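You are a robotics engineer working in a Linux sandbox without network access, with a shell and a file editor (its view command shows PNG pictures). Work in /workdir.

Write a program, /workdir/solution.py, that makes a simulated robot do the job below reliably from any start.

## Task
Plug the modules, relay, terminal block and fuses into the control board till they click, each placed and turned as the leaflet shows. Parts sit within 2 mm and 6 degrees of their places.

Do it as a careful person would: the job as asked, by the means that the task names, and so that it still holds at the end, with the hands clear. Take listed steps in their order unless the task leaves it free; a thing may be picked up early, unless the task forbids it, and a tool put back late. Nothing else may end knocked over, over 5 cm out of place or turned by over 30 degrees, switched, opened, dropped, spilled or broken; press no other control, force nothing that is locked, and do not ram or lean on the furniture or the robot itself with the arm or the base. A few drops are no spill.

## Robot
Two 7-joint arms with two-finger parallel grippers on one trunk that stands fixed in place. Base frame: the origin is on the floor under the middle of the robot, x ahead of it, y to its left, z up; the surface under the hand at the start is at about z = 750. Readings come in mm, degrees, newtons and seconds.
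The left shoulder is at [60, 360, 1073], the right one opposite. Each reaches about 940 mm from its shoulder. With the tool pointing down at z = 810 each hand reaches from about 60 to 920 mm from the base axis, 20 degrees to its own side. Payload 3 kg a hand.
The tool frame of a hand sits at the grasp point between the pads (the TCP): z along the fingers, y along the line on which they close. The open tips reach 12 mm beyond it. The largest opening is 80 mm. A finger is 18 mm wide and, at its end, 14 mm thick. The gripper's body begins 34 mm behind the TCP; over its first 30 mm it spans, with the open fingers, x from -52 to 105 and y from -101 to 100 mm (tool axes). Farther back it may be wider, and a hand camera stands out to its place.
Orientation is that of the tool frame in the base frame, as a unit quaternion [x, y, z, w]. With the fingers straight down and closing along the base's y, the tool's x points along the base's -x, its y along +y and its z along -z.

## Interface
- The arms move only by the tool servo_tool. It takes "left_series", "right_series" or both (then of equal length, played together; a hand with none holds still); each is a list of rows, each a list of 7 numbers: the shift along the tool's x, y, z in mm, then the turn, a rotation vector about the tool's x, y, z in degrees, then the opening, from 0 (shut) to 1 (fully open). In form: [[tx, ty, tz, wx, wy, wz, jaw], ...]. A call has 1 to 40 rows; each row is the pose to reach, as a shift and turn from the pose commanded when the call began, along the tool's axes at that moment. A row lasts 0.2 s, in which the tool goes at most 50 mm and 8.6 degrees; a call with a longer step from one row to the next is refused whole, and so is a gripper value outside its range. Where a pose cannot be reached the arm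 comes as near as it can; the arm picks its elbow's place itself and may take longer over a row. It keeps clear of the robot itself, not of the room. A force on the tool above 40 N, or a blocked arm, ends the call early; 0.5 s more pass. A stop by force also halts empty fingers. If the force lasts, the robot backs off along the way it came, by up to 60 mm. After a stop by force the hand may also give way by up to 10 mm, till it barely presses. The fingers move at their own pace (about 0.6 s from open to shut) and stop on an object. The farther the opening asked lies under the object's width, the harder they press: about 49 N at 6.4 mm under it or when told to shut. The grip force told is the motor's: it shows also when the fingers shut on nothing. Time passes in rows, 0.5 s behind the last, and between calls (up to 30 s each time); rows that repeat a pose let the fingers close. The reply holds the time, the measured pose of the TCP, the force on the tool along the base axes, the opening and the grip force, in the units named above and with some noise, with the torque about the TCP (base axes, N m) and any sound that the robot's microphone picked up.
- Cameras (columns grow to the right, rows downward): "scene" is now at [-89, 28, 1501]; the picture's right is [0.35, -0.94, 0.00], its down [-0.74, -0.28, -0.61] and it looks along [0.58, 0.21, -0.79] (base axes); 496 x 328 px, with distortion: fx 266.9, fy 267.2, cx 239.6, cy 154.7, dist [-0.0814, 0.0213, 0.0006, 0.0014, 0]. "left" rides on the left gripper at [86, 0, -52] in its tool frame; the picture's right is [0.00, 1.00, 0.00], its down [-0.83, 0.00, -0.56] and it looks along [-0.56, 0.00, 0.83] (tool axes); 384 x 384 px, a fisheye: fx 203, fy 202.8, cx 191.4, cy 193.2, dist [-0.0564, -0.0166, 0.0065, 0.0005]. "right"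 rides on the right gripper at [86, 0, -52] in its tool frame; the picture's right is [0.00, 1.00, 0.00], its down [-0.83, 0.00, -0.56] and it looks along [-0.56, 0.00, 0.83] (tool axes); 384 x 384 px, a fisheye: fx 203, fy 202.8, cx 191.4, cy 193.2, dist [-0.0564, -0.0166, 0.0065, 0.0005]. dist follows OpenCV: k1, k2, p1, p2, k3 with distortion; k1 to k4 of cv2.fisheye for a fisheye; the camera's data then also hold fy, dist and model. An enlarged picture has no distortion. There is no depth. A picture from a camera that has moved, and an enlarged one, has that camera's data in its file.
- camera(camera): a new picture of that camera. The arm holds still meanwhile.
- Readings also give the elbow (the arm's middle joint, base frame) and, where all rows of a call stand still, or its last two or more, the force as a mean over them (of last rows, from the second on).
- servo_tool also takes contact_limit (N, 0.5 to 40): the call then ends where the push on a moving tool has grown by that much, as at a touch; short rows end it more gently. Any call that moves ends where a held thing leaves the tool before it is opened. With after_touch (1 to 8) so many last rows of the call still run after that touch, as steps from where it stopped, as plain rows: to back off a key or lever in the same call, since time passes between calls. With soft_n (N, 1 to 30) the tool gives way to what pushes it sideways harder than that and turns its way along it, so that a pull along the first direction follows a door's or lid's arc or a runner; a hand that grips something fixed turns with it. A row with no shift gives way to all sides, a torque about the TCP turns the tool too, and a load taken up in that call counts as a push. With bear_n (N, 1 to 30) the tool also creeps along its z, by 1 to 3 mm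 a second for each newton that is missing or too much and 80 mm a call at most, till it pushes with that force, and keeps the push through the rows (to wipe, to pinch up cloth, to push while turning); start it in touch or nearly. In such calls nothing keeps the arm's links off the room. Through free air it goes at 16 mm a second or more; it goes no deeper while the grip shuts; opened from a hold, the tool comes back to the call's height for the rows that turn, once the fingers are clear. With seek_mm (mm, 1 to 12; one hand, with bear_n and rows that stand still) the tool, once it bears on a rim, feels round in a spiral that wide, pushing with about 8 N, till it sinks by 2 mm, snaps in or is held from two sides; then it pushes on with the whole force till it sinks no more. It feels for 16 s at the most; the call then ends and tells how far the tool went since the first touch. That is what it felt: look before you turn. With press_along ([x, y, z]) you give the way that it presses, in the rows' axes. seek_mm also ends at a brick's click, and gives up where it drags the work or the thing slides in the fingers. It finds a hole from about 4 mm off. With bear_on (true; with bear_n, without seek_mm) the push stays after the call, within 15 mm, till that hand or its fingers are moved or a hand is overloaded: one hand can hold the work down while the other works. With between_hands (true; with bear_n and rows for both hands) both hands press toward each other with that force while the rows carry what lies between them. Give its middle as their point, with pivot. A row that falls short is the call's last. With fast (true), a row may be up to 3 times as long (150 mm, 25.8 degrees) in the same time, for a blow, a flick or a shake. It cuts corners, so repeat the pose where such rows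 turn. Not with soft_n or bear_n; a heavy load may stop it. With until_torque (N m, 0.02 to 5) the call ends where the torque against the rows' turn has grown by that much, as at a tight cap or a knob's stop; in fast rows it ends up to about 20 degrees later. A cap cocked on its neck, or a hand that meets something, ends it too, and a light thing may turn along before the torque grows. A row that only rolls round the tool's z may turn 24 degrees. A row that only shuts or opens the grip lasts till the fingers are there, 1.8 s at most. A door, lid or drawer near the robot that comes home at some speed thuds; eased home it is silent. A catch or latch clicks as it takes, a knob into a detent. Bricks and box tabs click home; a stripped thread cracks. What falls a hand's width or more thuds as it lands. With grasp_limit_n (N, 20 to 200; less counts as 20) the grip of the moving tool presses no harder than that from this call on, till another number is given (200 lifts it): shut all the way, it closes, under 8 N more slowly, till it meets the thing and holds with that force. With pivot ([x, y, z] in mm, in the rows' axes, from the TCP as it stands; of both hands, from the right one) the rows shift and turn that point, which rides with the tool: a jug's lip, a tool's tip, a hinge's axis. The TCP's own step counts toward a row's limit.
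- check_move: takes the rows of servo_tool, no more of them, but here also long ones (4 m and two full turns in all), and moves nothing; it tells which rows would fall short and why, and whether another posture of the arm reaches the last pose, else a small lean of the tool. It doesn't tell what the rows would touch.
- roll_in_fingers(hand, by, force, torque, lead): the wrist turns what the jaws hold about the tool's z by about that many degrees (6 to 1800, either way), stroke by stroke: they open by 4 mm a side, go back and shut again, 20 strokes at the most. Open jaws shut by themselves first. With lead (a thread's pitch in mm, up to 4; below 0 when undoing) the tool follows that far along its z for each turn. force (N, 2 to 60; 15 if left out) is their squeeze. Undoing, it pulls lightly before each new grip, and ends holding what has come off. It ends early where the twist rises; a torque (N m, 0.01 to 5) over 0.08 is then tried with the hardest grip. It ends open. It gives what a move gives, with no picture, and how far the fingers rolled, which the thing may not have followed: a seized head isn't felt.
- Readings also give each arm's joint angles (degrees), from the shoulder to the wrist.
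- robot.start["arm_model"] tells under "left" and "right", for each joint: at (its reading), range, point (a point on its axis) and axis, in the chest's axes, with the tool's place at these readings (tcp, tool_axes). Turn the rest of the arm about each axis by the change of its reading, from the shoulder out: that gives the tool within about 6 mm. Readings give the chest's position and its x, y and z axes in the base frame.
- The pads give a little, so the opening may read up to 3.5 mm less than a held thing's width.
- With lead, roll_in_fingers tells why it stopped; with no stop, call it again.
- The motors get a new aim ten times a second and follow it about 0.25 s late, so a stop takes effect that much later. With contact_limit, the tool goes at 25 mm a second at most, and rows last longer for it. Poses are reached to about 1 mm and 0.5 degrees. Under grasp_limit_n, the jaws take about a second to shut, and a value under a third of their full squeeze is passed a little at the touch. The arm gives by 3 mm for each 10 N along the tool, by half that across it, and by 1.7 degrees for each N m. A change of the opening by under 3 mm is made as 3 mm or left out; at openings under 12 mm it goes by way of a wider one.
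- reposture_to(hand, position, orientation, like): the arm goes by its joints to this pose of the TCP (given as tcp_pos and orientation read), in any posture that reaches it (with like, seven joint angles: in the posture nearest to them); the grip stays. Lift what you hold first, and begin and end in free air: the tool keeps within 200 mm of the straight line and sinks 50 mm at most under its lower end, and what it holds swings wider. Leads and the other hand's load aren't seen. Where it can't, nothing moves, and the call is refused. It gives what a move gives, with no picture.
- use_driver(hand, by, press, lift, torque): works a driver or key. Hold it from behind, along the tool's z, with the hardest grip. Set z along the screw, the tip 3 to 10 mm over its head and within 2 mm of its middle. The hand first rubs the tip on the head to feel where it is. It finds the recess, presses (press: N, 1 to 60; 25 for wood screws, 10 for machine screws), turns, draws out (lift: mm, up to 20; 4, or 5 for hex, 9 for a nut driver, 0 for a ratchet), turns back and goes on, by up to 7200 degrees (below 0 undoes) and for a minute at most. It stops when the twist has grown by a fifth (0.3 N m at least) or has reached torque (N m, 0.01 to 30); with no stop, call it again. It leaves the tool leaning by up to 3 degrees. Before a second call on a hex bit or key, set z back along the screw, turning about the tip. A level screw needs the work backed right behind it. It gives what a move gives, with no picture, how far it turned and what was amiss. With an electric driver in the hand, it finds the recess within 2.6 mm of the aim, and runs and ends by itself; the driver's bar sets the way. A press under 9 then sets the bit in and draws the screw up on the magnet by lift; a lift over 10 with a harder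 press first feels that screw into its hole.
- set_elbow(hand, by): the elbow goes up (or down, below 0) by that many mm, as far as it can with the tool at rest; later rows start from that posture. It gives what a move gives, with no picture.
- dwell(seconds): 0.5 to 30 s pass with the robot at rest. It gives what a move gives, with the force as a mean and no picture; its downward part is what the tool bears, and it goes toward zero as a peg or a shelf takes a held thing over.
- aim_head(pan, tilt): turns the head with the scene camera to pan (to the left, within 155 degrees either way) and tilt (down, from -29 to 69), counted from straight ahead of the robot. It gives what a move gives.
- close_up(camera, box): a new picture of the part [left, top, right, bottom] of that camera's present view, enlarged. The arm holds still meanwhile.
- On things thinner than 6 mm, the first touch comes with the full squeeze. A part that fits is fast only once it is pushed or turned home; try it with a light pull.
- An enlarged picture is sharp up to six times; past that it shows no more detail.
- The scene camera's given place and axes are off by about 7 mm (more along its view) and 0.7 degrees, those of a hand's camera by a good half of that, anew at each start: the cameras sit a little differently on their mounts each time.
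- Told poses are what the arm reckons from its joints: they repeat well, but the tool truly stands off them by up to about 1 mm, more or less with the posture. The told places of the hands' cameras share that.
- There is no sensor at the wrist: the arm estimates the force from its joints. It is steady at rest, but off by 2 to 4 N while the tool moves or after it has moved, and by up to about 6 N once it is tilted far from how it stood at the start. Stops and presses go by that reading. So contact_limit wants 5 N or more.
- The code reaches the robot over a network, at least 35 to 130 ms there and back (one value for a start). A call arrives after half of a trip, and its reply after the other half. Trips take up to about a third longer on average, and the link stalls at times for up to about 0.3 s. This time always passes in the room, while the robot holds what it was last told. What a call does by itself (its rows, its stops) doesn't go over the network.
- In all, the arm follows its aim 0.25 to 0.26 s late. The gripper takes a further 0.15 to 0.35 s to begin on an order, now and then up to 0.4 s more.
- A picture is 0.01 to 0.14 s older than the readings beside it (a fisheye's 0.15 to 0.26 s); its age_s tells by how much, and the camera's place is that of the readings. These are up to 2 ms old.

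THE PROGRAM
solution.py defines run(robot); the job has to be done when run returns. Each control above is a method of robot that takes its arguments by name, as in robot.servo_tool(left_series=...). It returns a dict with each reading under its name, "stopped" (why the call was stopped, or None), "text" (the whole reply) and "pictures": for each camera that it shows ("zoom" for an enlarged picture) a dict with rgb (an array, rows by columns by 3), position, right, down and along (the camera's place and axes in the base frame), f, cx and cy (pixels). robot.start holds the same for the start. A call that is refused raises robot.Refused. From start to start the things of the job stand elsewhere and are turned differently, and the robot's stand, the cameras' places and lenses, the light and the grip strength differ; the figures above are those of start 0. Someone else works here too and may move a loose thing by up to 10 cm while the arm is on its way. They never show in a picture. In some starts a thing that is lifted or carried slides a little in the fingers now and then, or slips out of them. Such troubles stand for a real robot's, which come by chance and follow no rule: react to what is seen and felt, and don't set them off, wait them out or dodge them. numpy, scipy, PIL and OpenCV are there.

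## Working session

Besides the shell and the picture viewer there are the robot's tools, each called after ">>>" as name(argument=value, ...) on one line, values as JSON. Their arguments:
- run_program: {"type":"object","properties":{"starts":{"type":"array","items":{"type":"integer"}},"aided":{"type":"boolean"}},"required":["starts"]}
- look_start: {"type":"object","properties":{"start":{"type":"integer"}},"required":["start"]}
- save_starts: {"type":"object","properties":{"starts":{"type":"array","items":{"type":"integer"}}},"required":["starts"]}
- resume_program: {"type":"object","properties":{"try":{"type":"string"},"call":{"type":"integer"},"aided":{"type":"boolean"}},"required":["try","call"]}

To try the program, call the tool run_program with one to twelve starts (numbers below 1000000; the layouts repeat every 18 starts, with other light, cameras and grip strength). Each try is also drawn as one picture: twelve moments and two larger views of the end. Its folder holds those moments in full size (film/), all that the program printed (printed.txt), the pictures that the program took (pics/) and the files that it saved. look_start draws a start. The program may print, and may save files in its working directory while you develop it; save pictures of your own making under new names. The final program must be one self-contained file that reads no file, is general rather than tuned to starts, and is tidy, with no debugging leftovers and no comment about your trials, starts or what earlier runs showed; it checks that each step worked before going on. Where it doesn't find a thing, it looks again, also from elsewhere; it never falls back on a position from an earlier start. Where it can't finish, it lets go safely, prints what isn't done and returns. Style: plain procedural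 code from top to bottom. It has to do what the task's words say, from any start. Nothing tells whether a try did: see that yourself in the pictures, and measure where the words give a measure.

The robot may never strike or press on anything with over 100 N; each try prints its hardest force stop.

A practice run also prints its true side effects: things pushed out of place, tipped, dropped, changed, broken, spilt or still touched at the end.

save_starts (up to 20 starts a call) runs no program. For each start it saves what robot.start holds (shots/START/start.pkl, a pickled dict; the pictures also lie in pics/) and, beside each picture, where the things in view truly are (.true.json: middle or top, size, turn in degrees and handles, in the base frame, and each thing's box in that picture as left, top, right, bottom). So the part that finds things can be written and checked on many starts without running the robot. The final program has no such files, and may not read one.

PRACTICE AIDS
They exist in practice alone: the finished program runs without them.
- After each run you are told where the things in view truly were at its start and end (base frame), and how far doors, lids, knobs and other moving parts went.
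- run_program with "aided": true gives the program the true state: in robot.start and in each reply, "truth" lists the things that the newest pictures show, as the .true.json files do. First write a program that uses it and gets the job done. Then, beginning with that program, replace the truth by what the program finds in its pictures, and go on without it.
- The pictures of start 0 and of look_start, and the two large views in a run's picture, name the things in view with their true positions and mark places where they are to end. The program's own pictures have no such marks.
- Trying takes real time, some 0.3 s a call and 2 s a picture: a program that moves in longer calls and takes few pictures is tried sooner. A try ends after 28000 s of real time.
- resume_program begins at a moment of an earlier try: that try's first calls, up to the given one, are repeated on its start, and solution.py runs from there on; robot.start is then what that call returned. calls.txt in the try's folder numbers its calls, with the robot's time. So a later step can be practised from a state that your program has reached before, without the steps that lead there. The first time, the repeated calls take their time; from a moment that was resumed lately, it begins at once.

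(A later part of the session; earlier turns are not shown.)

```bash
cd /workdir && cat src/35_search.py src/40_robot.py src/42_arm.py src/43_space.py
```

```text
COMMON = [STUFF[name] for name in ('black', 'steel', 'cream', 'wood')]


def grid_round(view, point, radius, count):
    """A square grid of places that faces the camera and covers a ball round the point, and its mesh in mm."""
    ticks = np.linspace(-radius, radius, count)
    offset = point - view['pose'][:3, 3]
    across = unit(np.cross(view['pose'][:3, 1], offset))
    return point + ticks[None, :, None] * across + ticks[:, None, None] * np.cross(unit(offset), across), ticks[1] - ticks[0]


def patch_of(view, places, mesh):
    """What the view shows toward a grid of places: for each ray how much better each stuff explains its colour than
    what would lie there anyway."""
    pixels = project(view, places)
    ways = unit(places - view['pose'][:3, 3]).reshape(-1, 3)
    colours, seen = sample(view, pixels).reshape(-1, 3), inside(view, pixels, 0).ravel()
    costs = misfit(colours, slice(None))
    plain = np.minimum(costs[:, BACKGROUND], costs[:, COMMON].min(1) + 0.7)
    for model, pose in view['backdrop']:
        plain = np.minimum(plain, costs[np.arange(len(costs)), stuff_along(model, pose, view, ways)[0]])
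    gain = np.clip(plain[:, None] - costs, -2, 2) * seen[:, None]
    gain[:, BACKGROUND] = 0
    return dict(view=view, places=places, mesh=mesh, ways=ways, gain=gain,
                screened=np.where(seen, screen_distance(view, ways), 0))


def evidence(model, pose, patches):
    """How well colours and edges bear the pose out: summed in square mm a view, and as a mean from -2 to 3."""
    total, area = 0.0, 1e-9
    for patch in patches:
        stuff, distance = stuff_along(model, pose, patch['view'], patch['ways'])
        hit = np.nonzero(distance < patch['screened'])[0]
        edges, _, weight, _ = edge_offsets(model, pose, patch['view'], 0.5, True)
        support = (weight / np.where(edges['outline'], 1, INNER_WEIGHT)).sum() / max(len(weight), 1)
        total += (patch['gain'][hit, stuff[hit]] + support).sum() * patch['mesh'] ** 2
        area += len(hit) * patch['mesh'] ** 2
    return total / len(patches), total / area


def nearest_point(eyes, ways, guess, pull):
    """The point nearest to all the rays, drawn lightly toward the guess."""
    across = np.eye(3) - ways[:, :, None] * ways[:, None, :]
    return np.linalg.solve(across.sum(0) + pull * np.eye(3), np.einsum('nij,nj->i', across, eyes) + pull * guess)


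def slid(model, turn, point, patches):
    """The model in that turn, slid from the point to where the coarse patches show it best, and its score."""
    pose = nudged(turn, np.r_[point - carry(turn, model['middle']), 0, 0, 0])
    score, eyes, ways = 0.0, [], []
    for patch in patches:
        places, count = patch['places'], len(patch['places'])
        drawn = stuff_along(model, pose, patch['view'], patch['ways'])[0].reshape(count, count)
        gain = np.pad(patch['gain'].reshape(count, count, -1), ((7, 7), (7, 7), (0, 0)))
        match = sum(cv2.matchTemplate(gain[..., k].copy(), (drawn == k).astype(np.float32), cv2.TM_CCORR)
                    for k in set(model['stuff']))
        row, column = np.array(np.unravel_index(match.argmax(), match.shape)) - 7
        eyes.append(patch['view']['pose'][:3, 3])
        ways.append(point + row * (places[1, 0] - places[0, 0]) + column * (places[0, 1] - places[0, 0]) - eyes[-1])
        score += match.max() * patch['mesh'] ** 2
    return score, nudged(pose, np.r_[nearest_point(np.array(eyes), unit(np.array(ways)), point, 0.01) - point, 0, 0, 0])


def distinct(scored, count, degrees):
    """The best few of the scored poses that differ from one another in their turn."""
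    kept = []
    for _, pose in sorted(scored, key=lambda item: -item[0]):
        if len(kept) < count and all(np.linalg.norm(apart(pose, other)[3:]) > degrees for other in kept):
            kept.append(pose)
    return kept


def rough_poses(model, point, views):
    """The likeliest ways in which the part may lie or lean near the point."""
    patches = [patch_of(view, *grid_round(view, point, model['radius'] + 4, 44)) for view in views]
    for patch in patches:
        patch['gain'][patch['screened'] < np.linalg.norm(point - patch['view']['pose'][:3, 3])] = 0
    sides = [(0, 0, 0), (180, 0, 0), (90, 0, 0), (-90, 0, 0), (0, 90, 0), (0, -90, 0)]
    lying = [slid(model, frame((0, 0, heading)) @ frame(side), point, patches)
             for side in sides for heading in range(0, 360, 15)]
    leaning = [slid(model, frame(lean) @ pose, point, patches) for pose in distinct(lying, 16, 25)
               for lean in ((30, 0, 0), (-30, 0, 0), (0, 30, 0), (0, -30, 0))]
    return distinct(lying, 7, 35) + distinct(leaning, 3, 35)


def twins(model, pose):
    """The pose turned by half turns about the part's own axes, which leave its outline much the same."""
    middle = frame(shift=(model['middle'] * EZ))
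    return [pose @ middle @ frame(180 * axis) @ inverse(middle) for axis in (EX, EY)] + [pose @ frame((0, 0, 180))]


def settled(model, pose, views, reaches=(3, 2.5, 2, 1.5, 1.2, 1)):
    return align(model, align(model, pose, views, reaches)[0], views, (0.8, 0.6, 0.4), sharp=True)[0]


def dressed(view, things):
    """The view with known things in it, which hide what is behind them and account for their own colours."""
    return dict(view, backdrop=things, screens=view['screens'] + [(pose, m['low'], m['high']) for m, pose in things])


def best_pose(model, point, views, known=()):
    """The pose near the point that suits the views best, with its summed and its mean evidence."""
    patches = [patch_of(view, *grid_round(view, point, model['radius'] + 10, 150)) for view in views]
    poses = [settled(model, pose, views) for pose in [*known, *rough_poses(model, point, views)]]
    best = max(poses, key=lambda pose: evidence(model, pose, patches))
    best = max([best] + [settled(model, twin, views) for twin in twins(model, best)[:2]],
               key=lambda pose: evidence(model, pose, patches))
    best = max([best, twins(model, best)[2]], key=lambda pose: evidence(model, pose, patches))
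    return best, *evidence(model, best, patches)
OTHER = {'left': 'right', 'right': 'left'}
live = {}
site = dict(loose=[], plugged=[], holders=[])
hands = {'left': dict(side=1, jaw=80.0), 'right': dict(side=-1, jaw=80.0)}


def act(control, **arguments):
    """Calls a control of the robot and keeps its readings."""
    live['now'] = getattr(live['robot'], control)(**arguments)
    return live['now']


def tool(hand):
    pose = frame(shift=live['now'][hand + '_tcp_pos'])
    pose[:3, :3] = Rotation.from_quat(live['now'][hand + '_orientation']).as_matrix()
    return pose


def gap(hand):
    return live['now'][hand + '_finger_gap']


def downward(heading, place=(0, 0, 0), lean=(0, 0, 0)):
    """The tool pointing down at a heading, then leaned by a rotation vector."""
    return frame(lean, place) @ frame((0, 0, heading)) @ frame((0, 180, 0))


def lean_and_heading(hand, pose):
    """The arguments of downward for a pose, with the heading counted within the wrist's range."""
    axis = np.cross(-EZ, pose[:3, 2])
    lean = unit(axis + 1e-12) * np.degrees(np.arctan2(np.linalg.norm(axis), -pose[2, 2]))
    closing = (frame(-lean) @ pose)[:3, 1]
    reach = pose[:3, 3] - 200 * pose[:3, 2] - hands[hand]['shoulder']
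    middle = np.degrees(np.arctan2(reach[1], reach[0])) - 45 * hands[hand]['side']
    return np.r_[lean, (np.degrees(np.arctan2(-closing[0], closing[1])) - middle + 180) % 360 - 180 + middle]


def between(hand, start, end, stride=35.0):
    """The poses on the direct way from start to end, a row's step apart."""
    a, b = (np.r_[pose[:3, 3], lean_and_heading(hand, pose)] for pose in (start, end))
    count = int(max(np.linalg.norm((b - a)[:3]) / stride, np.linalg.norm((b - a)[3:]) * 5 / stride)) + 1
    return [downward(c[6], c[:3], c[3:6]) for c in np.linspace(a, b, count + 1)[1:]]


def rows_for(hand, poses):
    back = inverse(tool(hand))
    return [[*map(float, (back @ pose)[:3, 3]), *map(float, turn_of(back @ pose)), hands[hand]['jaw'] / 80]
            for pose in poses]


def glide(hand, target, stride=35.0, **options):
    """Goes straight to the target and comes to rest; tells whether it got there."""
    for _ in range(6):
        poses = between(hand, tool(hand), target, stride)
        reply = act('servo_tool', **{hand + '_series': rows_for(hand, (poses + [target])[:20])}, **options)
        if reply['stopped'] or len(poses) < 20:
            break
    miss = apart(target, tool(hand))
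    return not reply['stopped'] and np.linalg.norm(miss[:3]) < 5 and np.linalg.norm(miss[3:]) < 3


def set_jaw(hand, opening, **options):
    hands[hand]['jaw'] = opening
    act('servo_tool', **{hand + '_series': [[0, 0, 0, 0, 0, 0, opening / 80]] * 3}, **options)


def told_camera(picture):
    return posed([picture['right'], picture['down'], picture['along']], picture['position'])


def camera(hand):
    return tool(hand) @ hands[hand]['mount'] @ hands[hand]['fix']


def view_of(hand, picture):
    """A picture of that hand's camera with its true pose, its white balance and the hands that stand in it."""
    told, other = told_camera(picture), OTHER[hand]
    at = told @ inverse(hands[hand]['mount'])
    view = dict(image=picture['rgb'].astype(np.float32) * hands[hand]['gain'], f=picture['f'], tool=at, backdrop=[],
                centre=np.array([picture['cx'], picture['cy']]),
                screens=[(at, *hand_boxes(gap(hand), 0.5)), (tool(other), *hand_boxes(gap(other), 1.5))])
    if picture.get('model') == 'fisheye':
        view['dist'] = picture['dist']
    return placed(view, told @ hands[hand]['fix'])


def look(hand, point, radius):
    """An enlarged view from that hand's camera of a ball round the point."""
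    whole = placed(view_of(hand, hands[hand]['lens']), camera(hand))
    half = int(np.clip(whole['f'] * np.arctan2(radius, np.linalg.norm(point - whole['pose'][:3, 3])), 32, 140))
    left, top = np.clip(project(whole, point) - half, 0, np.array(whole['image'].shape[1::-1]) - 2 * half).astype(int)
    box = [int(edge) for edge in (left, top, left + 2 * half, top + 2 * half)]
    return view_of(hand, live['robot'].close_up(camera=hand, box=box)['pictures']['zoom'])


def glance(hand):
    return view_of(hand, live['robot'].camera(camera=hand)['pictures'][hand])


def set_up(robot):
    live.update(robot=robot, now=robot.start)
    for hand, kit in hands.items():
        lens = robot.start['pictures'][hand]
        kit.update(lens=lens, mount=inverse(tool(hand)) @ told_camera(lens), fix=np.eye(4), gain=np.ones(3, np.float32))
        model = robot.start['arm_model'][hand]
        chest = posed(robot.start['chest axes'], robot.start['chest position'])
        kit.update(model=model, chest=chest, tip=posed(model['tool_axes'], model['tcp']),
                   shoulder=carry(chest, model['point'][0]))
def links_at(hand, angles):
    """The points and axes of the arm's joints at these angles, and the tool's pose."""
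    model = hands[hand]['model']
    pose, points, axes = hands[hand]['chest'], [], []
    for at, point, axis, angle in zip(model['at'], np.array(model['point']), unit(np.array(model['axis'])), angles):
        points.append(carry(pose, point))
        axes.append(pose[:3, :3] @ axis)
        joint = np.eye(4)
        joint[:3, :3] = cv2.Rodrigues(axis * np.radians(angle - at))[0]
        joint[:3, 3] = point - joint[:3, :3] @ point
        pose = pose @ joint
    return np.array(points), np.array(axes), pose @ hands[hand]['tip']


def posture_for(hand, pose, swivel):
    """The joint angles, with the third at swivel, that reach the pose well within their ranges, or None."""
    side, free = hands[hand]['side'], [0, 1, 3, 4, 5, 6]
    reach = pose[:3, 3] - 200 * pose[:3, 2] - hands[hand]['shoulder']
    bearing = np.degrees(np.arctan2(reach[1], reach[0]))
    angles = np.array([-side * bearing - 0.8 * swivel, 15, swivel, 125, 0, 50,
                       side * (lean_and_heading(hand, pose)[3] - bearing)])
    for _ in range(25):
        points, axes, at = links_at(hand, angles)
        miss = apart(pose, at)
        if np.abs(miss).max() < 0.05:
            low, high = np.array(hands[hand]['model']['range']).T
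            return angles if (np.minimum(angles - low, high - angles) > 4).all() and angles[3] > 42 else None
        slope = np.c_[np.radians(np.cross(axes, at[:3, 3] - points)), axes][free].T
        step = np.linalg.solve(slope.T @ slope + 0.01 * np.eye(6), slope.T @ miss)
        angles[free] += step * min(1, 25 / np.abs(step).max())
    return None


def swing_to(hand, angles):
    """Moves the arm by its joints into the posture; tells whether it got there."""
    pose = links_at(hand, angles)[2]
    reply = act('reposture_to', hand=hand, position=pose[:3, 3].tolist(), like=angles.tolist(),
                orientation=Rotation.from_matrix(pose[:3, :3]).as_quat().tolist())
    return not reply['stopped'] and np.linalg.norm(apart(pose, tool(hand))) < 8
def solids(pose, low, high, margin):
    """Boxes in a pose's frame, as rows of middle, axes, half sizes and the margin to keep round them."""
    low, high = np.atleast_2d(np.array(low, float), np.array(high, float))
    return np.c_[carry(pose, (low + high) / 2), np.tile(pose[:3, :3].T.ravel(), (len(low), 1)), (high - low) / 2,
                 np.broadcast_to(margin, len(low))]


def rod(a, b, radius):
    run = unit(b - a)
    across = unit(np.cross(run, (0.3, 0.5, 0.8)))
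    return np.r_[(a + b) / 2, run, across, np.cross(run, across), np.linalg.norm(b - a) / 2, 0, 0, radius]


def clearance(ours, theirs):
    """The least gap between two sets of solids, by separating axes, up to 30 mm; below 0 where they meet."""
    sizes = [np.linalg.norm(rows[:, 12:15], axis=1) + rows[:, 15] for rows in (ours, theirs)]
    i, j = np.nonzero(np.linalg.norm(ours[:, None, :3] - theirs[:, :3], axis=2) < sizes[0][:, None] + sizes[1] + 30)
    a, b = ours[i], theirs[j]
    own, other, offset = a[:, 3:12].reshape(-1, 3, 3), b[:, 3:12].reshape(-1, 3, 3), (b - a)[:, None, :3]
    lines = unit(np.hstack([own, other, np.cross(own[:, :, None], other[:, None]).reshape(-1, 9, 3), offset]) + 1e-9)
    spans = np.hstack([own * a[:, 12:15, None], other * b[:, 12:15, None]])
    gaps = np.abs((lines * offset).sum(2)) - np.abs(lines @ spans.transpose(0, 2, 1)).sum(2)
    return (gaps.max(1) - a[:, 15] - b[:, 15]).min(initial=30)


def hand_solids(pose, opening):
    low, high = hand_boxes(opening)
    wrist = [((20, -14, -100), (80, 14, -62)), ((78, -20, -88), (110, 20, -44)), ((-95, -32, -155), (50, 32, -100))]
    return np.vstack([solids(pose, low, high, np.where(high[:, 2] > -34, 0, 3)),
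                      solids(pose, *np.array(wrist).transpose(1, 0, 2), 3)])


def arm_solids(hand, points, axes, pose):
    """The arm's links from the shoulder to the flange as rounded rods."""
    shoulder, elbow, wrist, down = points[0], points[3], points[5], pose[:3, 2]
    upper, flange = 0.2 * shoulder + 0.8 * points[2], pose[:3, 3] - 207 * down
    fore, bulge = wrist + 280 * hands[hand]['side'] * axes[4], -82 * hands[hand]['side'] * axes[5]
    return np.array([rod(shoulder, upper, 62), rod(upper, elbow, 62), rod(elbow - 60 * axes[3], elbow + 60 * axes[3], 64),
                     rod(elbow, fore, 62), rod(fore, (fore + wrist) / 2, 60), rod(wrist, wrist + bulge, 56),
                     rod((2 * fore + wrist) / 3 + bulge / 2, wrist + bulge, 50), rod(wrist, flange, 52),
                     rod(flange - 45 * down, flange + 75 * down, 50)])


def limb(hand, angles):
    """The whole arm with its hand and whatever the fingers may hold."""
    links = links_at(hand, angles)
    return np.vstack([arm_solids(hand, *links), hand_solids(links[2], gap(hand)),
                      solids(links[2], (-23, -10, 0), (23, 10, 26), 0)])


def widened(rows, margin):
    return rows + margin * np.eye(16)[15]


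def standing(but=None):
    """The table, the wall on its left, the clutter on its right, the leaning leaflet and the things on the mat."""
    back, left, _, right = site['borders']
    things = [(part['model'], part['pose']) for part in site['loose'] + site['plugged'] if part is not but]
    return np.vstack([solids(site['mat'], (-900, -900, -200), (900, 900, 0), 0.3),
                      solids(left, (-1500, 35, -800), (1500, 400, 1500), 6),
                      solids(right, (-900, 130, 0), (900, 900, 185), 0),
                      solids(back @ frame((-26, 0, 0)), (-900, 0, -100), (900, 400, 900), 7)]
                     + [solids(pose, model['low'], model['high'], 1) for model, pose in fixtures()]
                     + [solids(pose, model['low'].min(0), model['high'].max(0), 1) for model, pose in things])


def fixtures():
    return [(BOARD, site['board'])] + [(HOLDER, pose) for pose in site['holders']]


def joints(hand):
    return np.array(live['now'][hand + '_joint angles'])


def posture_through(hand, poses, opening, room):
    """A posture for the first of the poses from which the hand can go through the others clear of the room."""
    far = max(np.linalg.norm(pose[:3, 3] - 200 * pose[:3, 2] - hands[hand]['shoulder']) for pose in poses) > REACH
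    if far or any(clearance(hand_solids(pose, opening), room) < 0 for pose in poses[::-1]):
        return None
    best = (10, None)
    for swivel in (0, -20, 20, -40, 40):
        ends = [posture_for(hand, pose, swivel) for pose in (poses[0], poses[-1])]
        if ends[0] is None or ends[1] is None:
            continue
        spare = min(clearance(arm_solids(hand, *links_at(hand, angles)), room) for angles in ends)
        best = max(best, (spare, ends[0]), key=lambda item: item[0])
        if spare > 25:
            break
    return best[1]


def way_clear(hand, start, end, room):
    count = int(np.abs(end - start).max() / 3) + 3
    spare = [clearance(limb(hand, angles), room) for angles in np.linspace(start, end, count)]
    return min(spare) > min(10, spare[0] - 1, spare[-1] - 1)


def eased(hand, angles, toward):
    """The posture with the tool drawn a little way toward a point in the open."""
    pose = links_at(hand, angles)[2]
    way = toward - pose[:3, 3]
    return posture_for(hand, nudged(pose, np.r_[way * min(1, 110 / (np.linalg.norm(way) + 1)), 0, 0, 0]), angles[2])


def travel(hand, goal):
    """Takes the arm to a posture by a way that is clear of everything known; tells whether it got there."""
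    if goal is None:
        return False
    room = np.vstack([standing(), widened(limb(OTHER[hand], joints(OTHER[hand])), 10)])
    start, middle = joints(hand), open_air(hand)
    out, hub, into = eased(hand, start, middle), posture_for(hand, downward(0, middle), 0), eased(hand, goal, middle)
    for route in ([], [into], [out], [out, into], [hub], [out, hub], [hub, into], [out, hub, into]):
        stops = [start, *route, goal]
        if any(stop is None for stop in stops) or not all(way_clear(hand, a, b, room) for a, b in zip(stops, stops[1:])):
            continue
        try:
            return all(swing_to(hand, stop) for stop in stops[1:])
        except live['robot'].Refused:
            if np.abs(joints(hand) - start).max() > 3:
                return False
    return False


def open_air(hand):
    """A point with room all round, over that hand's side of the mat."""
    point = carry(site['mat'], (0 if hand == 'left' else 230, -90, 230))
    return np.r_[np.clip(point[0], 420, 520), point[1:]]


def go_to(hand, pose):
    there = np.linalg.norm(apart(pose, tool(hand))) < 5
    return there or travel(hand, posture_through(hand, [pose], gap(hand), standing()))


def park(hand):
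    """Takes the hand out of the other one's way."""
    aside = carry(site['mat'], (-120, 0, 480) if hand == 'left' else (580, 0, 360))
    parked = go_to(hand, downward(0, (400, *aside[1:])))
    if parked:
        hands[hand]['parked'] = joints(hand)
    return parked


REACH=800
```

```bash
cd /workdir && cat src/45_calib.py src/50_room.py src/55_survey.py
```

```text
FINGER_LINES = [((8.8, 9.41, -4.3), (8.8, 9.41, 7)), ((8.8, 14.27, -4.3), (8.8, 14.27, 7)),
                ((7.7, 8.12, -5.32), (-7.7, 8.12, -5.32)), ((-8.8, 8.66, -6.32), (-10.2, 14.6, -17.32)),
                ((8.8, 16.28, -6.32), (10.2, 23.0, -18.32)), ((8.8, 8.66, -6.32), (10.2, 14.6, -17.32)),
                ((7.8, 10.5, 10.93), (7.8, 12.5, 10.93)), ((7.8, 2, 10.93), (7.8, 9, 10.93)),
                ((-8.8, 2, -5.32), (-8.8, 7.5, -5.32)), ((8.8, 1.5, -5.32), (8.8, 7.5, -5.32))]


def finger_model(opening):
    """The lines of both fingers that the hand's own camera sees, in the tool frame."""
    ends = np.concatenate([(np.array(FINGER_LINES) + [0, opening / 2, 0]) * [1, side, 1] for side in (-1, 1)])
    points = np.concatenate([np.linspace(a, b, 14) for a, b in ends])
    runs = np.repeat(unit(ends[:, 1] - ends[:, 0]), 14, axis=0)
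    return dict(points=points, runs=runs, faces=np.tile([EX, -EX + 0.1 * EY + 0.1 * EZ], (len(points), 1, 1)),
                owner=np.zeros(len(points), int), low=np.zeros((1, 3)), high=np.zeros((1, 3)),
                stuff=np.array([BACKGROUND]))


def contrast_at(model, pose, view, shifts, blur):
    """For each shift of the pose, the mean contrast across the model's edges."""
    edges = seen_edges(model, pose, view)
    grey = cv2.GaussianBlur(np.log(view['image'].sum(2) + 30), (0, 0), blur)
    slopes = dict(view, image=np.dstack([cv2.Sobel(grey, -1, 1, 0), cv2.Sobel(grey, -1, 0, 1)]) * blur)
    pixels = project(view, carry(pose, model['points'][edges['pick']]) + shifts[:, None])
    across = np.abs((sample(slopes, pixels) * edges['normal']).sum(-1))
    return (np.sqrt(across) * inside(view, pixels)).mean(1)


def fit_fingers(views, opening):
    """Where the views show the fingers to be, and the share of their edges that agree."""
    model, pose = finger_model(opening), views[0]['tool']
    ahead = unit(pose[:3, 3] - views[0]['pose'][:3, 3])
    axes = np.array([pose[:3, 1], np.cross(ahead, pose[:3, 1]), ahead])
    for spans, blur in (((8, 12, 14), 4.0), ((1.5, 1.5, 3), 1.5)):
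        shifts = np.array(list(itertools.product(*(np.linspace(-span, span, 25) for span in spans)))) @ axes
        score = sum(contrast_at(model, pose, view, shifts, blur) for view in views)
        pose = nudged(pose, np.r_[shifts[score.argmax()], 0, 0, 0])
    doubt = np.diag([5.0] * 3 + [0.5] * 3) ** 2
    return align(model, pose, views, (0.8, 0.6, 0.5, 0.3, 0.25), sharp=True, doubt=doubt)[:2]


def calibrate(hand):
    """Finds how the camera truly sits on the hand from its own fingers; tells whether that worked."""
    views = [dict(look(hand, carry(tool(hand), (0, side * (gap(hand) / 2 + 10), -4)), 26), screens=[]) for side in (-1, 1)]
    seen, agreed = fit_fingers(views, gap(hand))
    if agreed > 0.6:
        hands[hand]['fix'] = inverse(hands[hand]['mount']) @ inverse(seen) @ views[0]['pose']
    return agreed > 0.6
def mat_gain(colours):
    """The gains that give the mat, which most of these colours show, its proper colour."""
    proper, gain = np.array(COLOURS['mat'][:3]), np.ones(3)
    for tolerance in (0.08, 0.05, 0.03):
        balanced = colours * gain + 1
        like = np.linalg.norm(balanced / balanced.sum(1, keepdims=True) - proper / proper.sum(), axis=1) < tolerance
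        if like.sum() > 50:
            gain = proper / np.median(colours[like], axis=0)
    return gain.astype(np.float32)


def floor_grid(pose, xs, ys):
    """The points of a grid in the pose's x-y plane, rows along y and columns along x."""
    return carry(pose, np.dstack([*np.meshgrid(xs, ys), np.zeros((len(ys), len(xs)))]))


def flat_search(model, view, height, middle, span, mesh, headings):
    """The level pose at that height, within span of the middle, where the view best shows the model on the mat."""
    ticks, size = np.arange(-span, span + 1, mesh), int(model['radius'] / mesh) + 4
    places = floor_grid(frame(shift=(*middle[:2], height)), ticks, ticks)
    pixels = project(view, places)
    costs = misfit(sample(view, pixels)[:, :, None], np.arange(len(STUFF))).astype(np.float32)
    costs[~inside(view, pixels)] = 1.5
    own = floor_grid(np.eye(4), *[np.arange(-size, size + 1) * mesh] * 2)
    best = (np.inf, None)
    for heading in headings:
        local = carry(frame((0, 0, -heading)), own)
        over = ((local[:, :, None, :2] > model['low'][:, :2]) & (local[:, :, None, :2] < model['high'][:, :2])).all(-1)
        drawn = np.where(over.any(-1), model['stuff'][np.where(over, model['high'][:, 2], -99).argmax(-1)], BACKGROUND)
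        near = (np.abs(local - model['middle'])[..., :2] < model['high'][:, :2].max(0) + 16).all(-1)
        masks = {k: ((drawn == k) & near).astype(np.float32) for k in set(drawn.flat)}
        cost = sum(cv2.matchTemplate(costs[..., k].copy(), mask / np.sqrt(mask.sum()), cv2.TM_CCORR)
                   for k, mask in masks.items()) / sum(np.sqrt(mask.sum()) for mask in masks.values())
        row, column = np.unravel_index(cost.argmin(), cost.shape)
        if cost.min() < best[0]:
            best = (cost.min(), frame((0, 0, heading), places[row + size, column + size]))
    return best[1], best[0]


def mat_border(view, middle, heading, along, reach):
    """The straight border of the mat that lies that way from the middle: a pose on it with its y axis outward."""
    steps, best = np.arange(*reach, 2.0), (-1, None)
    for angle in range(heading - 26, heading + 27, 1):
        pose = middle @ frame((0, 0, angle))
        on_mat = mat_likeness(view, floor_grid(pose, np.arange(*along, 4.0), steps)).mean(1)
        drop = np.convolve(on_mat, [-1] * 4 + [1] * 4, 'valid') / 4
        if drop.max() > best[0]:
            best = (drop.max(), pose @ frame(shift=(0, steps[drop.argmax() + 4] - 1, 0)))
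    return best[1], best[0]


def mat_likeness(view, places):
    colours = sample(view, project(view, places))
    return np.clip((colours[..., 2] - colours[..., 0]) / (colours.sum(-1) + 20) / 0.12, 0, 1)


def balance(view, middle):
    """White-balances the view on the mat round that point and gives the gains used."""
    ticks = np.arange(-200, 200, 4.0)
    gain = mat_gain(sample(view, project(view, floor_grid(frame(shift=middle), ticks, ticks))).reshape(-1, 3))
    view['image'] *= gain
    return gain


def measure_site(view, board):
    """Notes the board and the mat's borders: back (the leaflet's foot), left, front and right."""
    mat = frame((0, 0, turn_of(board)[2]), board[:3, 3] - BOARD_HEIGHT * EZ)
    sides = ((0, (-200, 200), (66, 220)), (90, (-170, 60), (150, 350)), (180, (-200, 200), (100, 300)),
             (270, (-60, 170), (150, 350)))
    site.update(board=board, mat=mat, borders=[mat_border(view, mat, *side)[0] for side in sides])


def find_board():
    view = view_of('left', hands['left']['lens'])
    hands['left']['gain'] = balance(view, (550, 340, 752))
    board, cost = flat_search(BOARD, view, 770, (600, 340), 400, 4, range(0, 360, 5))
    measure_site(view, board)
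def station(x, y, z, heading=0, lean=0):
    """A pose for looking down from that place over the mat, but not too near the robot."""
    point = carry(site['mat'], (x, y, z))
    return downward(heading, (max(point[0], 400), *point[1:]), (0, lean, 0))


def bodies(parts):
    return [(part['model'], part['pose']) for part in parts]


def middle_of(part):
    return carry(part['pose'], part['model']['middle'])


def fit_fixture(model, pose, views, mm):
    """Where the views show the board or the holder, known to within mm, and the share of its edges that agree."""
    doubt = np.diag([mm, mm, mm / 2, 0.5, 0.5, mm / 2]) ** 2
    rough = align(model, pose, views, [reach for reach in (8, 6, 5, 4, 3, 2, 1.5) if reach <= mm], doubt=doubt)[0]
    return align(model, rough, views, (1.5, 1, 0.7), True, doubt, pose)[:2]


def board_seen():
    """Where the left hand's camera sees the board from here, or None."""
    view = dressed(look('left', site['board'][:3, 3], 110), bodies(site['plugged']))
    pose, agreed = fit_fixture(BOARD, site['board'], [view], 10)
    return pose if agreed > 0.5 else None


def moved(view, shift):
    return dict(placed(view, shift @ view['pose']), screens=[(shift @ pose, *box) for pose, *box in view['screens']])


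def find_holder(view):
    heading, middle = int(turn_of(site['mat'])[2]), carry(site['mat'], (120, 0, 0))
    pose, cost = flat_search(HOLDER, view, middle[2] + 5, middle, 280, 3, range(heading - 45, heading + 45, 3))
    pose = fit_fixture(HOLDER, nudged(pose, -5 * np.eye(6)[2]), [view], 5)[0]
    site['holders'] = [frame((0, 0, turn_of(pose)[2]), (*pose[:2, 3], middle[2]))] if cost < 1.5 else []
    return cost


def spots_in(view):
    """The places on the table where the view shows a part's colour, each with its strength and stuff."""
    places = floor_grid(site['mat'] @ frame(shift=(0, 0, 8)), np.arange(-280, 340, 2.0), np.arange(-220, 200, 2.0))
    patch = patch_of(dict(view, backdrop=fixtures() + bodies(site['plugged'])), places, 2.0)
    back, _, front, _ = (carry(inverse(border), places)[..., 1] for border in site['borders'])
    usable = (patch['screened'].reshape(back.shape) > 1000) & (back < -4) & (front < 16)
    least = np.where((np.abs(carry(inverse(site['mat']), places)[..., :2]) < (90, 70)).all(-1), 1.0, 0.5)
    spots = []
    for stuff in {model['stuff'][0] for model in MODELS.values()}:
        strength = cv2.GaussianBlur(np.maximum(patch['gain'][:, stuff].reshape(back.shape), 0) * usable, (0, 0), 2)
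        peaks = (strength > least) & (strength == cv2.dilate(strength, np.ones((11, 11))))
        spots += [dict(power=power, point=at, stuff=stuff, views=[]) for power, at in zip(strength[peaks], places[peaks])]
    return spots


def overlapping(a, b):
    """Whether the two are sightings of one thing."""
    local = [carry(inverse(one['pose']), middle_of(other)) for one, other in ((a, b), (b, a))]
    return any(((point > part['model']['low'].min(0) - 2) & (point < part['model']['high'].max(0) + 2)).all()
               for point, part in zip(local, (a, b)))


def parts_at(spots):
    """The parts that the spots' views show, the clearest first, and no more of a kind than are left to plug in."""
    wanted, fits, parts = [name for name, _, _ in STEPS[len(site['plugged']):]], [], []
    for spot, name in itertools.product(spots, set(wanted)):
        model = MODELS[name]
        if spot['views'] and model['stuff'][0] == spot['stuff']:
            known = [part['pose'] for part in site['loose']
                     if part['name'] == name and np.linalg.norm(middle_of(part) - spot['point']) < 25]
            pose, total, mean = best_pose(model, spot['point'], spot['views'], known)
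            fits.append(dict(name=name, model=model, pose=pose, total=total, mean=mean))
    for part in sorted(fits, key=lambda part: -part['total']):
        if part['mean'] > CREDIBLE and part['name'] in wanted and not any(overlapping(part, other) for other in parts):
            wanted.remove(part['name'])
            parts.append(part)
    live['fits'] = fits
    return parts


def survey(stations):
    """Looks over the mat from the stations, and notes the holder and the loose parts."""
    wholes, seen, spots = [], [], []
    for pose in stations:
        if go_to('left', pose):
            wholes.append(glance('left'))
    if wholes:
        live['holder'] = find_holder(wholes[-1])
    for spot in sorted((spot for view in wholes for spot in spots_in(view)), key=lambda spot: -spot['power']):
        if all(spot['stuff'] != other['stuff'] or np.linalg.norm(spot['point'] - other['point']) > 14 for other in spots):
            spots.append(spot)
    for pose in stations[::-1]:
        board = board_seen() if go_to('left', pose) else None
        for spot in spots if board is not None else []:
            view = moved(look('left', spot['point'], 42 if spot['stuff'] == STUFF['navy'] else 30), site['board'] @ inverse(board))
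            way = unit(spot['point'] - view['pose'][:3, 3])
            if inside(view, project(view, spot['point']), 25) and np.isinf(screen_distance(view, way[None])[0]):
                spot['views'].append(dressed(view, fixtures() + bodies(site['plugged'])))
    site['loose'] = parts_at(spots)


def get_bearings():
    """Calibrates both hands' cameras and measures the board and the mat; tells whether that worked."""
    park('right')
    if not any(go_to('left', station(x, -60, 150, 0, 25)) and calibrate('left') for x in (0, -50, 50)):
        return False
    for x in (0, 60, -60):
        board = board_seen() if go_to('left', station(x, -20, 180)) else None
        if board is not None:
            measure_site(glance('left'), frame((0, 0, turn_of(board)[2]), board[:3, 3]))
            break
    else:
        return False
    park('left')
    for place in ((190, -100, 130, 0, 25), (190, -70, 130, 180, -25), (230, -120, 130, 0, 25), (150, -80, 160, 180, -25)):
        if go_to('right', station(*place)):
            hands['right']['gain'] *= balance(glance('right'), carry(site['mat'], (60, -60, 0)))
            if calibrate('right'):
                return park('right')
    return False


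CREDIBLE = 0.5
```

```bash
cd /workdir && cat src/60_grips.py src/70_work.py src/90_run.py; cat tmp/build.sh tmp/t_log.py tmp/t_say.py
```

```text
# For each kind of part: how far up it the giving pads reach, how far down it the taking tips reach, and the headings
# at which those may take it.
HOLDS = {'processor': (4.0, 0.7, (0, 180)), 'driver': (5.5, 7.5, (90, -90, 0, 180)), 'relay': (6.0, 8.0, (0, 180, 90, -90)),
         'block': (4.5, 6.5, (90, -90, 0, 180)), 'fuse': (5.0, 6.5, (0, 180))}
HOVER, NEAR = 70, 26


def holds(part):
    return HOLDS[part['name'].split()[-1]]


def backed(pose, mm):
    return pose @ frame(shift=(0, 0, -mm))


def raised(pose, mm):
    return frame(shift=(0, 0, mm)) @ pose


def lowest(part):
    return carry(part['pose'], part['model']['points'])[:, 2].min()


def rested(part):
    """The part set exactly on the mat, unless it lies on something higher."""
    height = lowest(part) - site['mat'][2, 3]
    return dict(part, pose=raised(part['pose'], -height)) if height < 2.5 else part


def grip_at(part, pose, use, spare):
    """The tool's pose in the part's frame, moved sideways onto the middle of what lies between the pads."""
    points = carry(inverse(pose) @ part['pose'], part['model']['points'])
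    ys = points[(np.abs(points[:, 0]) < 10) & (points[:, 2] < 12.3), 1]
    return dict(at=inverse(part['pose']) @ pose @ frame(shift=(0, (ys.max() + ys.min()) / 2, 0)), use=use,
                width=np.ptp(ys), opening=max(np.ptp(ys) + 2 * spare, 13))


def off_the_floor(part, pose, opening):
    tips = [(x, y * (opening / 2 + 14), 12) for x in (-9, 9) for y in (-1, 1)]
    return raised(pose, max(0, lowest(part) + 0.5 - carry(pose, tips)[:, 2].min()))


def top_grips(part):
    """The grips from which the part can be plugged in."""
    _, tip, headings = holds(part)
    return [grip_at(part, part['pose'] @ downward(heading, (0, 0, tip + 12)), 'plug', spare)
            for spare in (5, 3) for heading in headings]


def side_grips(part):
    """The grips on the foot of a part that lies on its side, which leave its top free for the other hand."""
    k = np.abs(part['pose'][2, :2]).argmax()
    up, half = np.eye(3)[k] * np.sign(part['pose'][2, k]), part['model']['high'][:, k].max()
    corner = posed([-EZ, np.cross(up, EZ), -up], up * (4 - half + (2.5 if half > 4 else 0)) + holds(part)[0] * EZ)
    for rise, lean, spare in itertools.product((0, 3.5, 7), (10, 20), (5, 2.5)) if half > 4 else [(0, 0, 5), (0, 0, 2.5)]:
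        pose = part['pose'] @ frame(shift=up * rise) @ corner @ frame((0, -lean, 0)) @ frame(shift=(9, 0, -8))
        grip = grip_at(part, pose, 'give', spare)
        yield grip_at(part, off_the_floor(part, part['pose'] @ grip['at'], grip['opening']), 'give', spare)


def loose_grips(part):
    """Any grips that will do for moving the part, the surest first."""
    model, axes = part['model'], part['pose'][:3, :3]
    low, high = np.maximum(model['low'].min(0), (-99, -99, 0)), model['high'].max(0)
    body = carry(part['pose'], low + (high - low) * (np.indices((6, 6, 6)).reshape(3, -1).T + 0.5) / 6)
    level = axes[:, np.abs(axes[2]).argmin()]
    ways = itertools.product(np.degrees(np.arctan2(level[1], level[0])) + np.arange(0, 360, 10), (0, -15, 15), (0, -13, -25, -33, 15, 30, 43))
    scored = []
    for heading, tilt, lean in ways:
        turn = downward(heading, body.mean(0)) @ frame((tilt, 0, 0)) @ frame((0, lean, 0))
        askew = np.degrees(np.arccos(np.minimum(np.abs(turn[:3, 1] @ axes), 1)))
        for along, rise in itertools.product((0, -5, 5), (0, 1.5, 5, 10)) if askew.min() < 46 else []:
            pose = raised(off_the_floor(part, turn @ frame(shift=(along, 0, -3)), 30), rise)
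            local = carry(inverse(pose), body)
            bite = ((np.abs(local[:, 0]) < 9) & (local[:, 2] < 12)).mean()
            if bite > 0.25:
                upturned = axes[2, 2] < -0.7
                scored.append(((askew + (0, 0, 25)).min() + abs(lean + 20 * upturned) / 4 + abs(tilt) / 2 - 40 * bite, pose))
    for _, pose in sorted(scored, key=lambda item: item[0]):
        yield from (grip_at(part, pose, 'move', spare) for spare in (5, 2.5))


def room_for(hand, part):
    """All that the hand has to keep clear of, with the other arm parked."""
    return np.vstack([standing(part), widened(limb(OTHER[hand], hands[OTHER[hand]]['parked']), 15)])


def picking(hand, part, grip, room):
    """The posture over the part from which the hand can come down into the grip, or None."""
    pose = rested(part)['pose'] @ grip['at']
    return posture_through(hand, [backed(pose, mm) for mm in (HOVER, 40, 20, 8, 0)], grip['opening'], room)


def plugging(seat, grip, room):
    """The left arm's posture over the socket from which it can plug the part in and let go, or None."""
    return posture_through('left', [raised(seat @ grip['at'], mm) for mm in (45, 20, 0)], grip['width'] + 6, room)


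def direct_plans(part, seat, rooms):
    """The ways to pick the part up that lead on to the socket without putting it down."""
    upright = part['pose'][2, 2]
    if upright > 0.85:
        yield from (('left', grip) for grip in top_grips(part) if plugging(seat, grip, rooms['left']) is not None)
    elif abs(upright) < 0.7:
        yield from (('right', grip) for grip in side_grips(rested(part)))


def first_plan(part, plans, rooms):
    for hand, grip in plans:
        posture = picking(hand, part, grip, rooms[hand])
        if posture is not None:
            return dict(grip, hand=hand, posture=posture, pose=part['pose'] @ grip['at'])
    return None


def plan_pick(part, seat, like=None):
    """The best way to pick the part up, or None. With like, a way much like that earlier plan."""
    rooms = {hand: widened(room_for(hand, part), -1.5 if like else 0) for hand in hands}
    moves = ((hand, grip) for grip in loose_grips(rested(part)) for hand in ('right', 'left'))
    plans = itertools.chain(direct_plans(part, seat, rooms), moves)
    if like:
        plans = ((hand, grip) for hand, grip in plans if (hand, grip['use']) == (like['hand'], like['use'])
                 and close(part['pose'] @ grip['at'], like['pose'], 15, 15))
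    return first_plan(part, plans, rooms)


def taking(part, grip, giver):
    """The left arm's posture from which it can take the part out of the right hand, or None."""
    room = np.vstack([standing(), arm_solids('right', *giver), widened(hand_solids(giver[2], gap('right')), -2.5)])
    poses = [backed(part['pose'] @ grip['at'], mm) for mm in (HOVER, 40, 20, 0)]
    return posture_through('left', poses, grip['opening'], room)


def plan_handover(part, held, seat):
    """The right arm's posture in which it offers the part, low over the mat, or None."""
    room = room_for('right', part)
    grips = [grip for grip in top_grips(part) if plugging(seat, grip, room_for('left', part)) is not None]
    places = itertools.product((80, 110), (-110, -60), (100, 150, 50, 200, 0))
    for (z, y, x), swing, lean in itertools.product(places, (0, -25, 25), (45, 55)):
        pose = frame((0, 0, swing), carry(site['mat'], (x, y, z))) @ downward(90, lean=(lean, 0, 0))
        posture = posture_through('right', [pose, backed(pose, 60)], 34, room)
        if posture is not None:
            giver = links_at('right', posture)
            if any(taking(dict(part, pose=pose @ held), grip, giver) is not None for grip in grips):
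                return posture
    return None


def free_places(part, room):
    """The places on the mat with room for the part, those that suit both arms first."""
    places = floor_grid(site['mat'], np.arange(-200, 231, 20.0), np.arange(-145, 100, 20.0)).reshape(-1, 3)
    left, right = (np.linalg.norm((places - hands[hand]['shoulder'])[:, :2], axis=1) for hand in ('left', 'right'))
    cost = np.linalg.norm(places - carry(site['mat'], (130, -120, 0)), axis=1)
    cost += 2 * np.maximum(right - 720, 0) + 3 * np.maximum(370 - left, 0) * (part['pose'][2, 2] > 0.7)
    size = part['model']['radius'] + 14
    return [at for at in places[cost.argsort()] if clearance(rod(at + 5 * EZ, at + 20 * EZ, size)[None], room[1:]) > 0][:25]


def plan_setting_down(hand, part, held, seat):
    """A place from which the part can be picked up properly: the posture over it and the tool's pose there, or None."""
    rooms = {name: room_for(name, part) for name in hands}
    tips = (65, 50) if part['pose'][2, 2] < -0.7 else (0,)
    ways = itertools.product((True, False), tips, free_places(part, rooms[hand]), (0, 45, -45, 90, -90, 135, -135, 180))
    for fussy, tip, place, turn in ways:
        laid = dict(part, pose=frame((0, 0, turn)) @ part['pose'] @ inverse(held) @ frame((0, tip, 0)) @ held)
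        laid['pose'][:3, 3] += place - (*middle_of(laid)[:2], lowest(laid))
        if fussy and not first_plan(laid, itertools.islice(direct_plans(laid, seat, rooms), 2), rooms):
            continue
        pose = laid['pose'] @ inverse(held)
        posture = posture_through(hand, [raised(pose, mm) for mm in (45, 20, 4)], gap(hand) + 10, rooms[hand])
        if posture is not None:
            return posture, pose
    return None
def say(*words):
    pass


def view_part(hand, part):
    """An enlarged view of the part, with the things round it marked as known."""
    near = [other for other in site['loose'] + site['plugged']
            if other is not part and np.linalg.norm(middle_of(other) - middle_of(part)) < 90]
    return dressed(look(hand, middle_of(part), part['model']['radius'] + 10), fixtures() + bodies(near))


def locate(part, views):
    """Sets the part's pose by the views; tells whether they show it at all."""
    pose, _, mean = best_pose(part['model'], middle_of(part), views, [part['pose']])
    say('locate', len(views), apart(pose, part['pose']), round(mean, 2))
    if mean > CREDIBLE:
        part['pose'] = pose
    return mean > CREDIBLE


def holding(hand, grip):
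    """Whether the fingers stand as far apart as the grip should make them."""
    return gap(hand) > 2 and (grip['use'] == 'move' or abs(gap(hand) + 1.2 - grip['width']) < 3)


def back_off(hand, mm):
    glide(hand, backed(tool(hand), mm))


def clear_away(hand):
    """Parks the hand, first drawing it back if it is down among things."""
    for _ in range(3):
        if park(hand):
            return True
        glide(hand, raised(backed(tool(hand), 25), 15), contact_limit=15)
    return False


def approach(part, seat):
    """Brings a hand close over the part, looking and planning anew on the way; gives the plan, or None."""
    plan, views = plan_pick(part, seat), []
    for _ in range(7):
        if plan is None:
            return None
        hand = plan['hand']
        say('plan', hand, plan['use'], lean_and_heading(hand, plan['pose']), round(plan['width'], 1))
        if len(views) > 1 and close(backed(plan['pose'], NEAR), tool(hand), 10, 12):
            return plan
        if views and close(backed(plan['pose'], HOVER), tool(hand), 20, 18):
            hands[hand]['jaw'] = plan['opening']
            glide(hand, backed(plan['pose'], NEAR), contact_limit=10)
        elif clear_away(OTHER[hand]) and travel(hand, plan['posture']):
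            set_jaw(hand, plan['opening'])
            views = []
        else:
            clear_away(hand)
            return None
        views.append(view_part(hand, part))
        if not locate(part, views):
            back_off(hand, HOVER - NEAR)
            return None
        plan = plan_pick(part, seat, plan) or plan_pick(part, seat)
        if len(views) > 1 and (plan is None or not close(backed(plan['pose'], NEAR), tool(hand), 10, 12)):
            back_off(hand, HOVER - NEAR)
            views = []
    return None


def close_on(hand, pose, grip):
    """Slides the open fingers round the part and shuts them; draws back and tells so if they do not hold it."""
    if abs(hands[hand]['jaw'] - grip['opening']) > 1.5:
        set_jaw(hand, grip['opening'])
    glide(hand, backed(pose, 20), contact_limit=10)
    glide(hand, pose, contact_limit=8)
    say('down', apart(tool(hand), pose), live['now']['stopped'] and 'stop', force(hand))
    if close(tool(hand), pose, 3.5, 3):
        set_jaw(hand, 0)
        say('gap', gap(hand), round(grip['width'], 1), force(hand))
        if holding(hand, grip):
            return True
        set_jaw(hand, grip['opening'])
    back_off(hand, 50)
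    return False


def force(hand):
    return np.array(live['now'].get(hand + '_mean force', live['now'][hand + '_wrist_force']))


def set_down(hand, part, held, seat):
    """Lays the part on a free place of the mat and lets go."""
    part['pose'] = tool(hand) @ held
    plan = plan_setting_down(hand, part, held, seat)
    if plan is not None and travel(hand, plan[0]) and gap(hand) > 2:
        glide(hand, raised(plan[1], 12))
        glide(hand, raised(plan[1], -1), contact_limit=6)
    elif gap(hand) > 2:
        glide(hand, raised(tool(hand), site['mat'][2, 3] - tool(hand)[2, 3]), contact_limit=6)
    if gap(hand) > 2:
        site['loose'].append(dict(part, pose=tool(hand) @ held))
    say('set down', carry(inverse(site['mat']), tool(hand)[:3, 3]), gap(hand))
    set_jaw(hand, gap(hand) + 12)
    back_off(hand, 50)


def hand_over(part, held, seat):
    """Passes the part from the right hand to the left; gives the left's grip, or None."""
    if not travel('right', plan_handover(part, held, seat)):
        return None
    part['pose'], views = tool('right') @ held, []
    for _ in range(6):
        giver = links_at('right', joints('right'))
        giver = (*giver[:2], tool('right'))
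        grips = [grip for grip in top_grips(part) if plugging(seat, grip, standing()) is not None]
        grips.sort(key=lambda grip: not close(part['pose'] @ grip['at'], tool('left'), 90, 30))
        grip, posture = next(((grip, posture) for grip in grips for posture in [taking(part, grip, giver)]
                              if posture is not None), (None, None))
        if grip is None or gap('right') < 2:
            say('no taking', gap('right'))
            break
        pose = part['pose'] @ grip['at']
        if len(views) > 1 and close(backed(pose, NEAR), tool('left'), 10, 12):
            if close_on('left', pose, grip):
                part['pose'] = part['pose']
                set_jaw('right', gap('right') + 12)
                back_off('right', 60)
                return grip
            views = []
        if views and close(backed(pose, HOVER), tool('left'), 20, 18):
            glide('left', backed(pose, NEAR), contact_limit=10)
        else:
            if len(views) > 1:
                back_off('left', HOVER - NEAR)
            if not travel('left', posture):
                say('no way')
                break
            set_jaw('left', grip['opening'])
            views = []
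        views.append(view_part('left', part))
        locate(part, views)
    clear_away('left')
    return None


def in_hand(part, held, view):
    """Where the view shows the part to be in the left hand, given that it lies flat between the pads."""
    model, pose = part['model'], view['tool'] @ held
    axes = np.kron(np.eye(2), view['tool'][:3, :3])
    doubt = axes @ np.diag([3, 0.4, 3, 0.7, 5, 0.7]) ** 2 @ axes.T
    rough = align(model, pose, [view], (3, 2.5, 2, 1.5, 1.2, 1), doubt=doubt)[0]
    return inverse(view['tool']) @ align(model, rough, [view], (0.8, 0.6, 0.4, 0.3), True, doubt, pose)[0]


def push_home(part, seat, held):
    """Pushes the part down a millimetre at a time till it clicks, or till it stands on a rim; tells whether it clicked."""
    act('servo_tool', left_series=rows_for('left', [tool('left')] * 3))
    rest, pins, clicked, trace = force('left')[2], -part['model']['low'][:, 2].min(), False, []
    for _ in range(26):
        reply = act('servo_tool', left_series=rows_for('left', [raised(tool('left'), -1)] * 3))
        push, height = force('left')[2] - rest, (tool('left') @ held)[2, 3] - seat[2, 3]
        trace.append('%.1f:%.0f%s' % (height, push, '*' if 'heard' in reply else ''))
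        clicked = clicked or 'snap' in reply.get('heard', '')
        if reply['stopped'] or push > (12 if clicked or height > pins - 1.2 else 34) or height < -2.5:
            break
    say(*trace, apart(tool('left') @ held, seat)[:2])
    if not reply['stopped']:
        act('servo_tool', left_series=rows_for('left', [raised(tool('left'), max(push - 3, 0) * 0.33)] * 3))
    return clicked


def plug_in(part, held, grip, place):
    """Plugs the held part into its socket, lets go and draws back; tells whether it clicked."""
    model, board, socket = part['model'], site['board'], frame(shift=(*place, SOCKET_TOP))
    if 'fuse' in part['name'] and plugging(board @ socket, dict(grip, at=inverse(held)), standing()) is None:
        held = held @ frame((0, 0, 180))
    if not travel('left', plugging(board @ socket, dict(grip, at=inverse(held)), widened(standing(), -1.5))):
        say('no way to socket')
        return False
    pins = -model['low'][:, 2].min()
    for offset in (0, 0.8, -0.8, 1.6, -1.6):
        glide('left', raised(board @ socket, pins + 10) @ inverse(held))
        if not holding('left', grip):
            return False
        view = look('left', carry(board @ socket, (0, 0, 10)), 42)
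        old = held
        held = in_hand(part, held, dressed(view, []))
        seen, agreed = fit_fixture(BOARD, board, [dressed(view, bodies(site['plugged']) + [(model, view['tool'] @ held)])], 3)
        say('held', apart(held, old), 'board', apart(seen, board), round(agreed, 2))
        board = seen
        for height in (pins + 4, pins + 1.5):
            glide('left', raised(board @ socket, height) @ inverse(held) @ frame(shift=(offset, 0, 0)))
        say('over', apart(tool('left') @ held, board @ socket))
        if push_home(part, board @ socket, held):
            set_jaw('left', gap('left') + 8)
            glide('left', raised(tool('left'), 32))
            part['pose'] = board @ socket
            view = view_part('left', part)
            say('end', apart(settled(model, part['pose'], [view]), part['pose']))
            glide('left', raised(tool('left'), 25))
            site['plugged'].append(dict(part, pose=site['board'] @ socket))
            return True
    glide('left', raised(tool('left'), 40))
    return False


def advance(part, place):
    """Takes the part one stage on: into its socket if it can be gripped for that, else to a better place."""
    seat = site['board'] @ frame(shift=(*place, SOCKET_TOP))
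    plan = approach(part, seat)
    if plan is None or not close_on(plan['hand'], plan['pose'], plan):
        return False
    hand, held = plan['hand'], inverse(tool(plan['hand'])) @ part['pose']
    site['loose'] = [other for other in site['loose'] if other is not part]
    back_off(hand, 50)
    if plan['use'] == 'give' and holding(hand, plan):
        grip = hand_over(part, held, seat)
        if grip is not None:
            hand, held, plan = 'left', inverse(tool('left')) @ part['pose'], grip
            clear_away('right')
    if plan['use'] == 'plug' and holding(hand, plan) and plug_in(part, held, plan, place):
        return True
    carried = gap(hand) > 2
    set_down(hand, part, held, seat)
    return carried
def run(robot):
    set_up(robot)
    find_board()
    if not get_bearings():
        print('Could not get my bearings.')
        return
    stations = [station(-70, -45, 180), station(120, -45, 180)]
    survey(stations)
    for done, (name, *place) in enumerate(STEPS):
        for _ in range(6):
            live['tag'] = '%d %s' % (done, name)
            say('=====', name, round(live['now']['clock']))
            parts = [part for part in site['loose'] if part['name'] == name]
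            parts.sort(key=lambda part: np.linalg.norm(middle_of(part) - hands['right']['shoulder']))
            if not parts or not advance(parts[0], place):
                clear_away('right')
                survey(stations)
            if len(site['plugged']) > done:
                break
        else:
            print('Not plugged in:', ', '.join(step[0] for step in STEPS[done:]))
            break
    clear_away('right')
    clear_away('left')
#!/bin/bash
# usage: build.sh [extra files appended]
cd /workdir
python3 - "$@" <<'P'
import glob,sys
parts=[open(f).read().strip('\n') for f in sorted(glob.glob('src/[0-9]*.py'))+sys.argv[1:]]
open('solution.py','w').write('\n\n\n'.join(parts)+'\n')
P
python3 -m py_compile solution.py && wc -l solution.py
import pickle, time
LOG, TXT = [], []
_view_of, _act = view_of, act
def view_of(hand, picture):
    v = _view_of(hand, picture)
    if picture is not hands[hand]['lens'] or not LOG:
        LOG.append(dict({k: v[k] for k in ('f', 'centre', 'tool', 'screens', 'dist') if k in v}, hand=hand, tag=live.get('tag'), raw=picture['rgb'], gain=hands[hand]['gain'],
                        mount=hands[hand]['mount'], fix=hands[hand]['fix'], gap=gap(hand), clock=live['now']['clock']))
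    return v
def act(control, **kw):
    r = _act(control, **kw); TXT.append((live.get('tag'), control, {k: v for k, v in kw.items() if 'series' not in k}, r['text'])); return r
def save(**extra):
    keep = {k: ([{a: b for a, b in p.items() if a != 'model'} for p in v] if k in ('loose', 'plugged') else v) for k, v in site.items()}
    pickle.dump(dict(log=LOG, txt=TXT, site=keep, **extra), open('log.pkl', 'wb'))
np.set_printoptions(precision=2, suppress=True, linewidth=170)
SAID=[]
def say(*words):
    SAID.append(' '.join(np.array2string(w,precision=1,suppress_small=True,separator=',').replace(' ','') if isinstance(w,np.ndarray) else str(w) for w in words))
_run=run
def run(robot):
    live['tag']='first'; t=time.process_time()
    try: _run(robot)
    finally:
        open('said.txt','w').write('\n'.join(SAID)+'\n'); save()
    print('plugged',len(site['plugged']),'cpu',round(time.process_time()-t))
```

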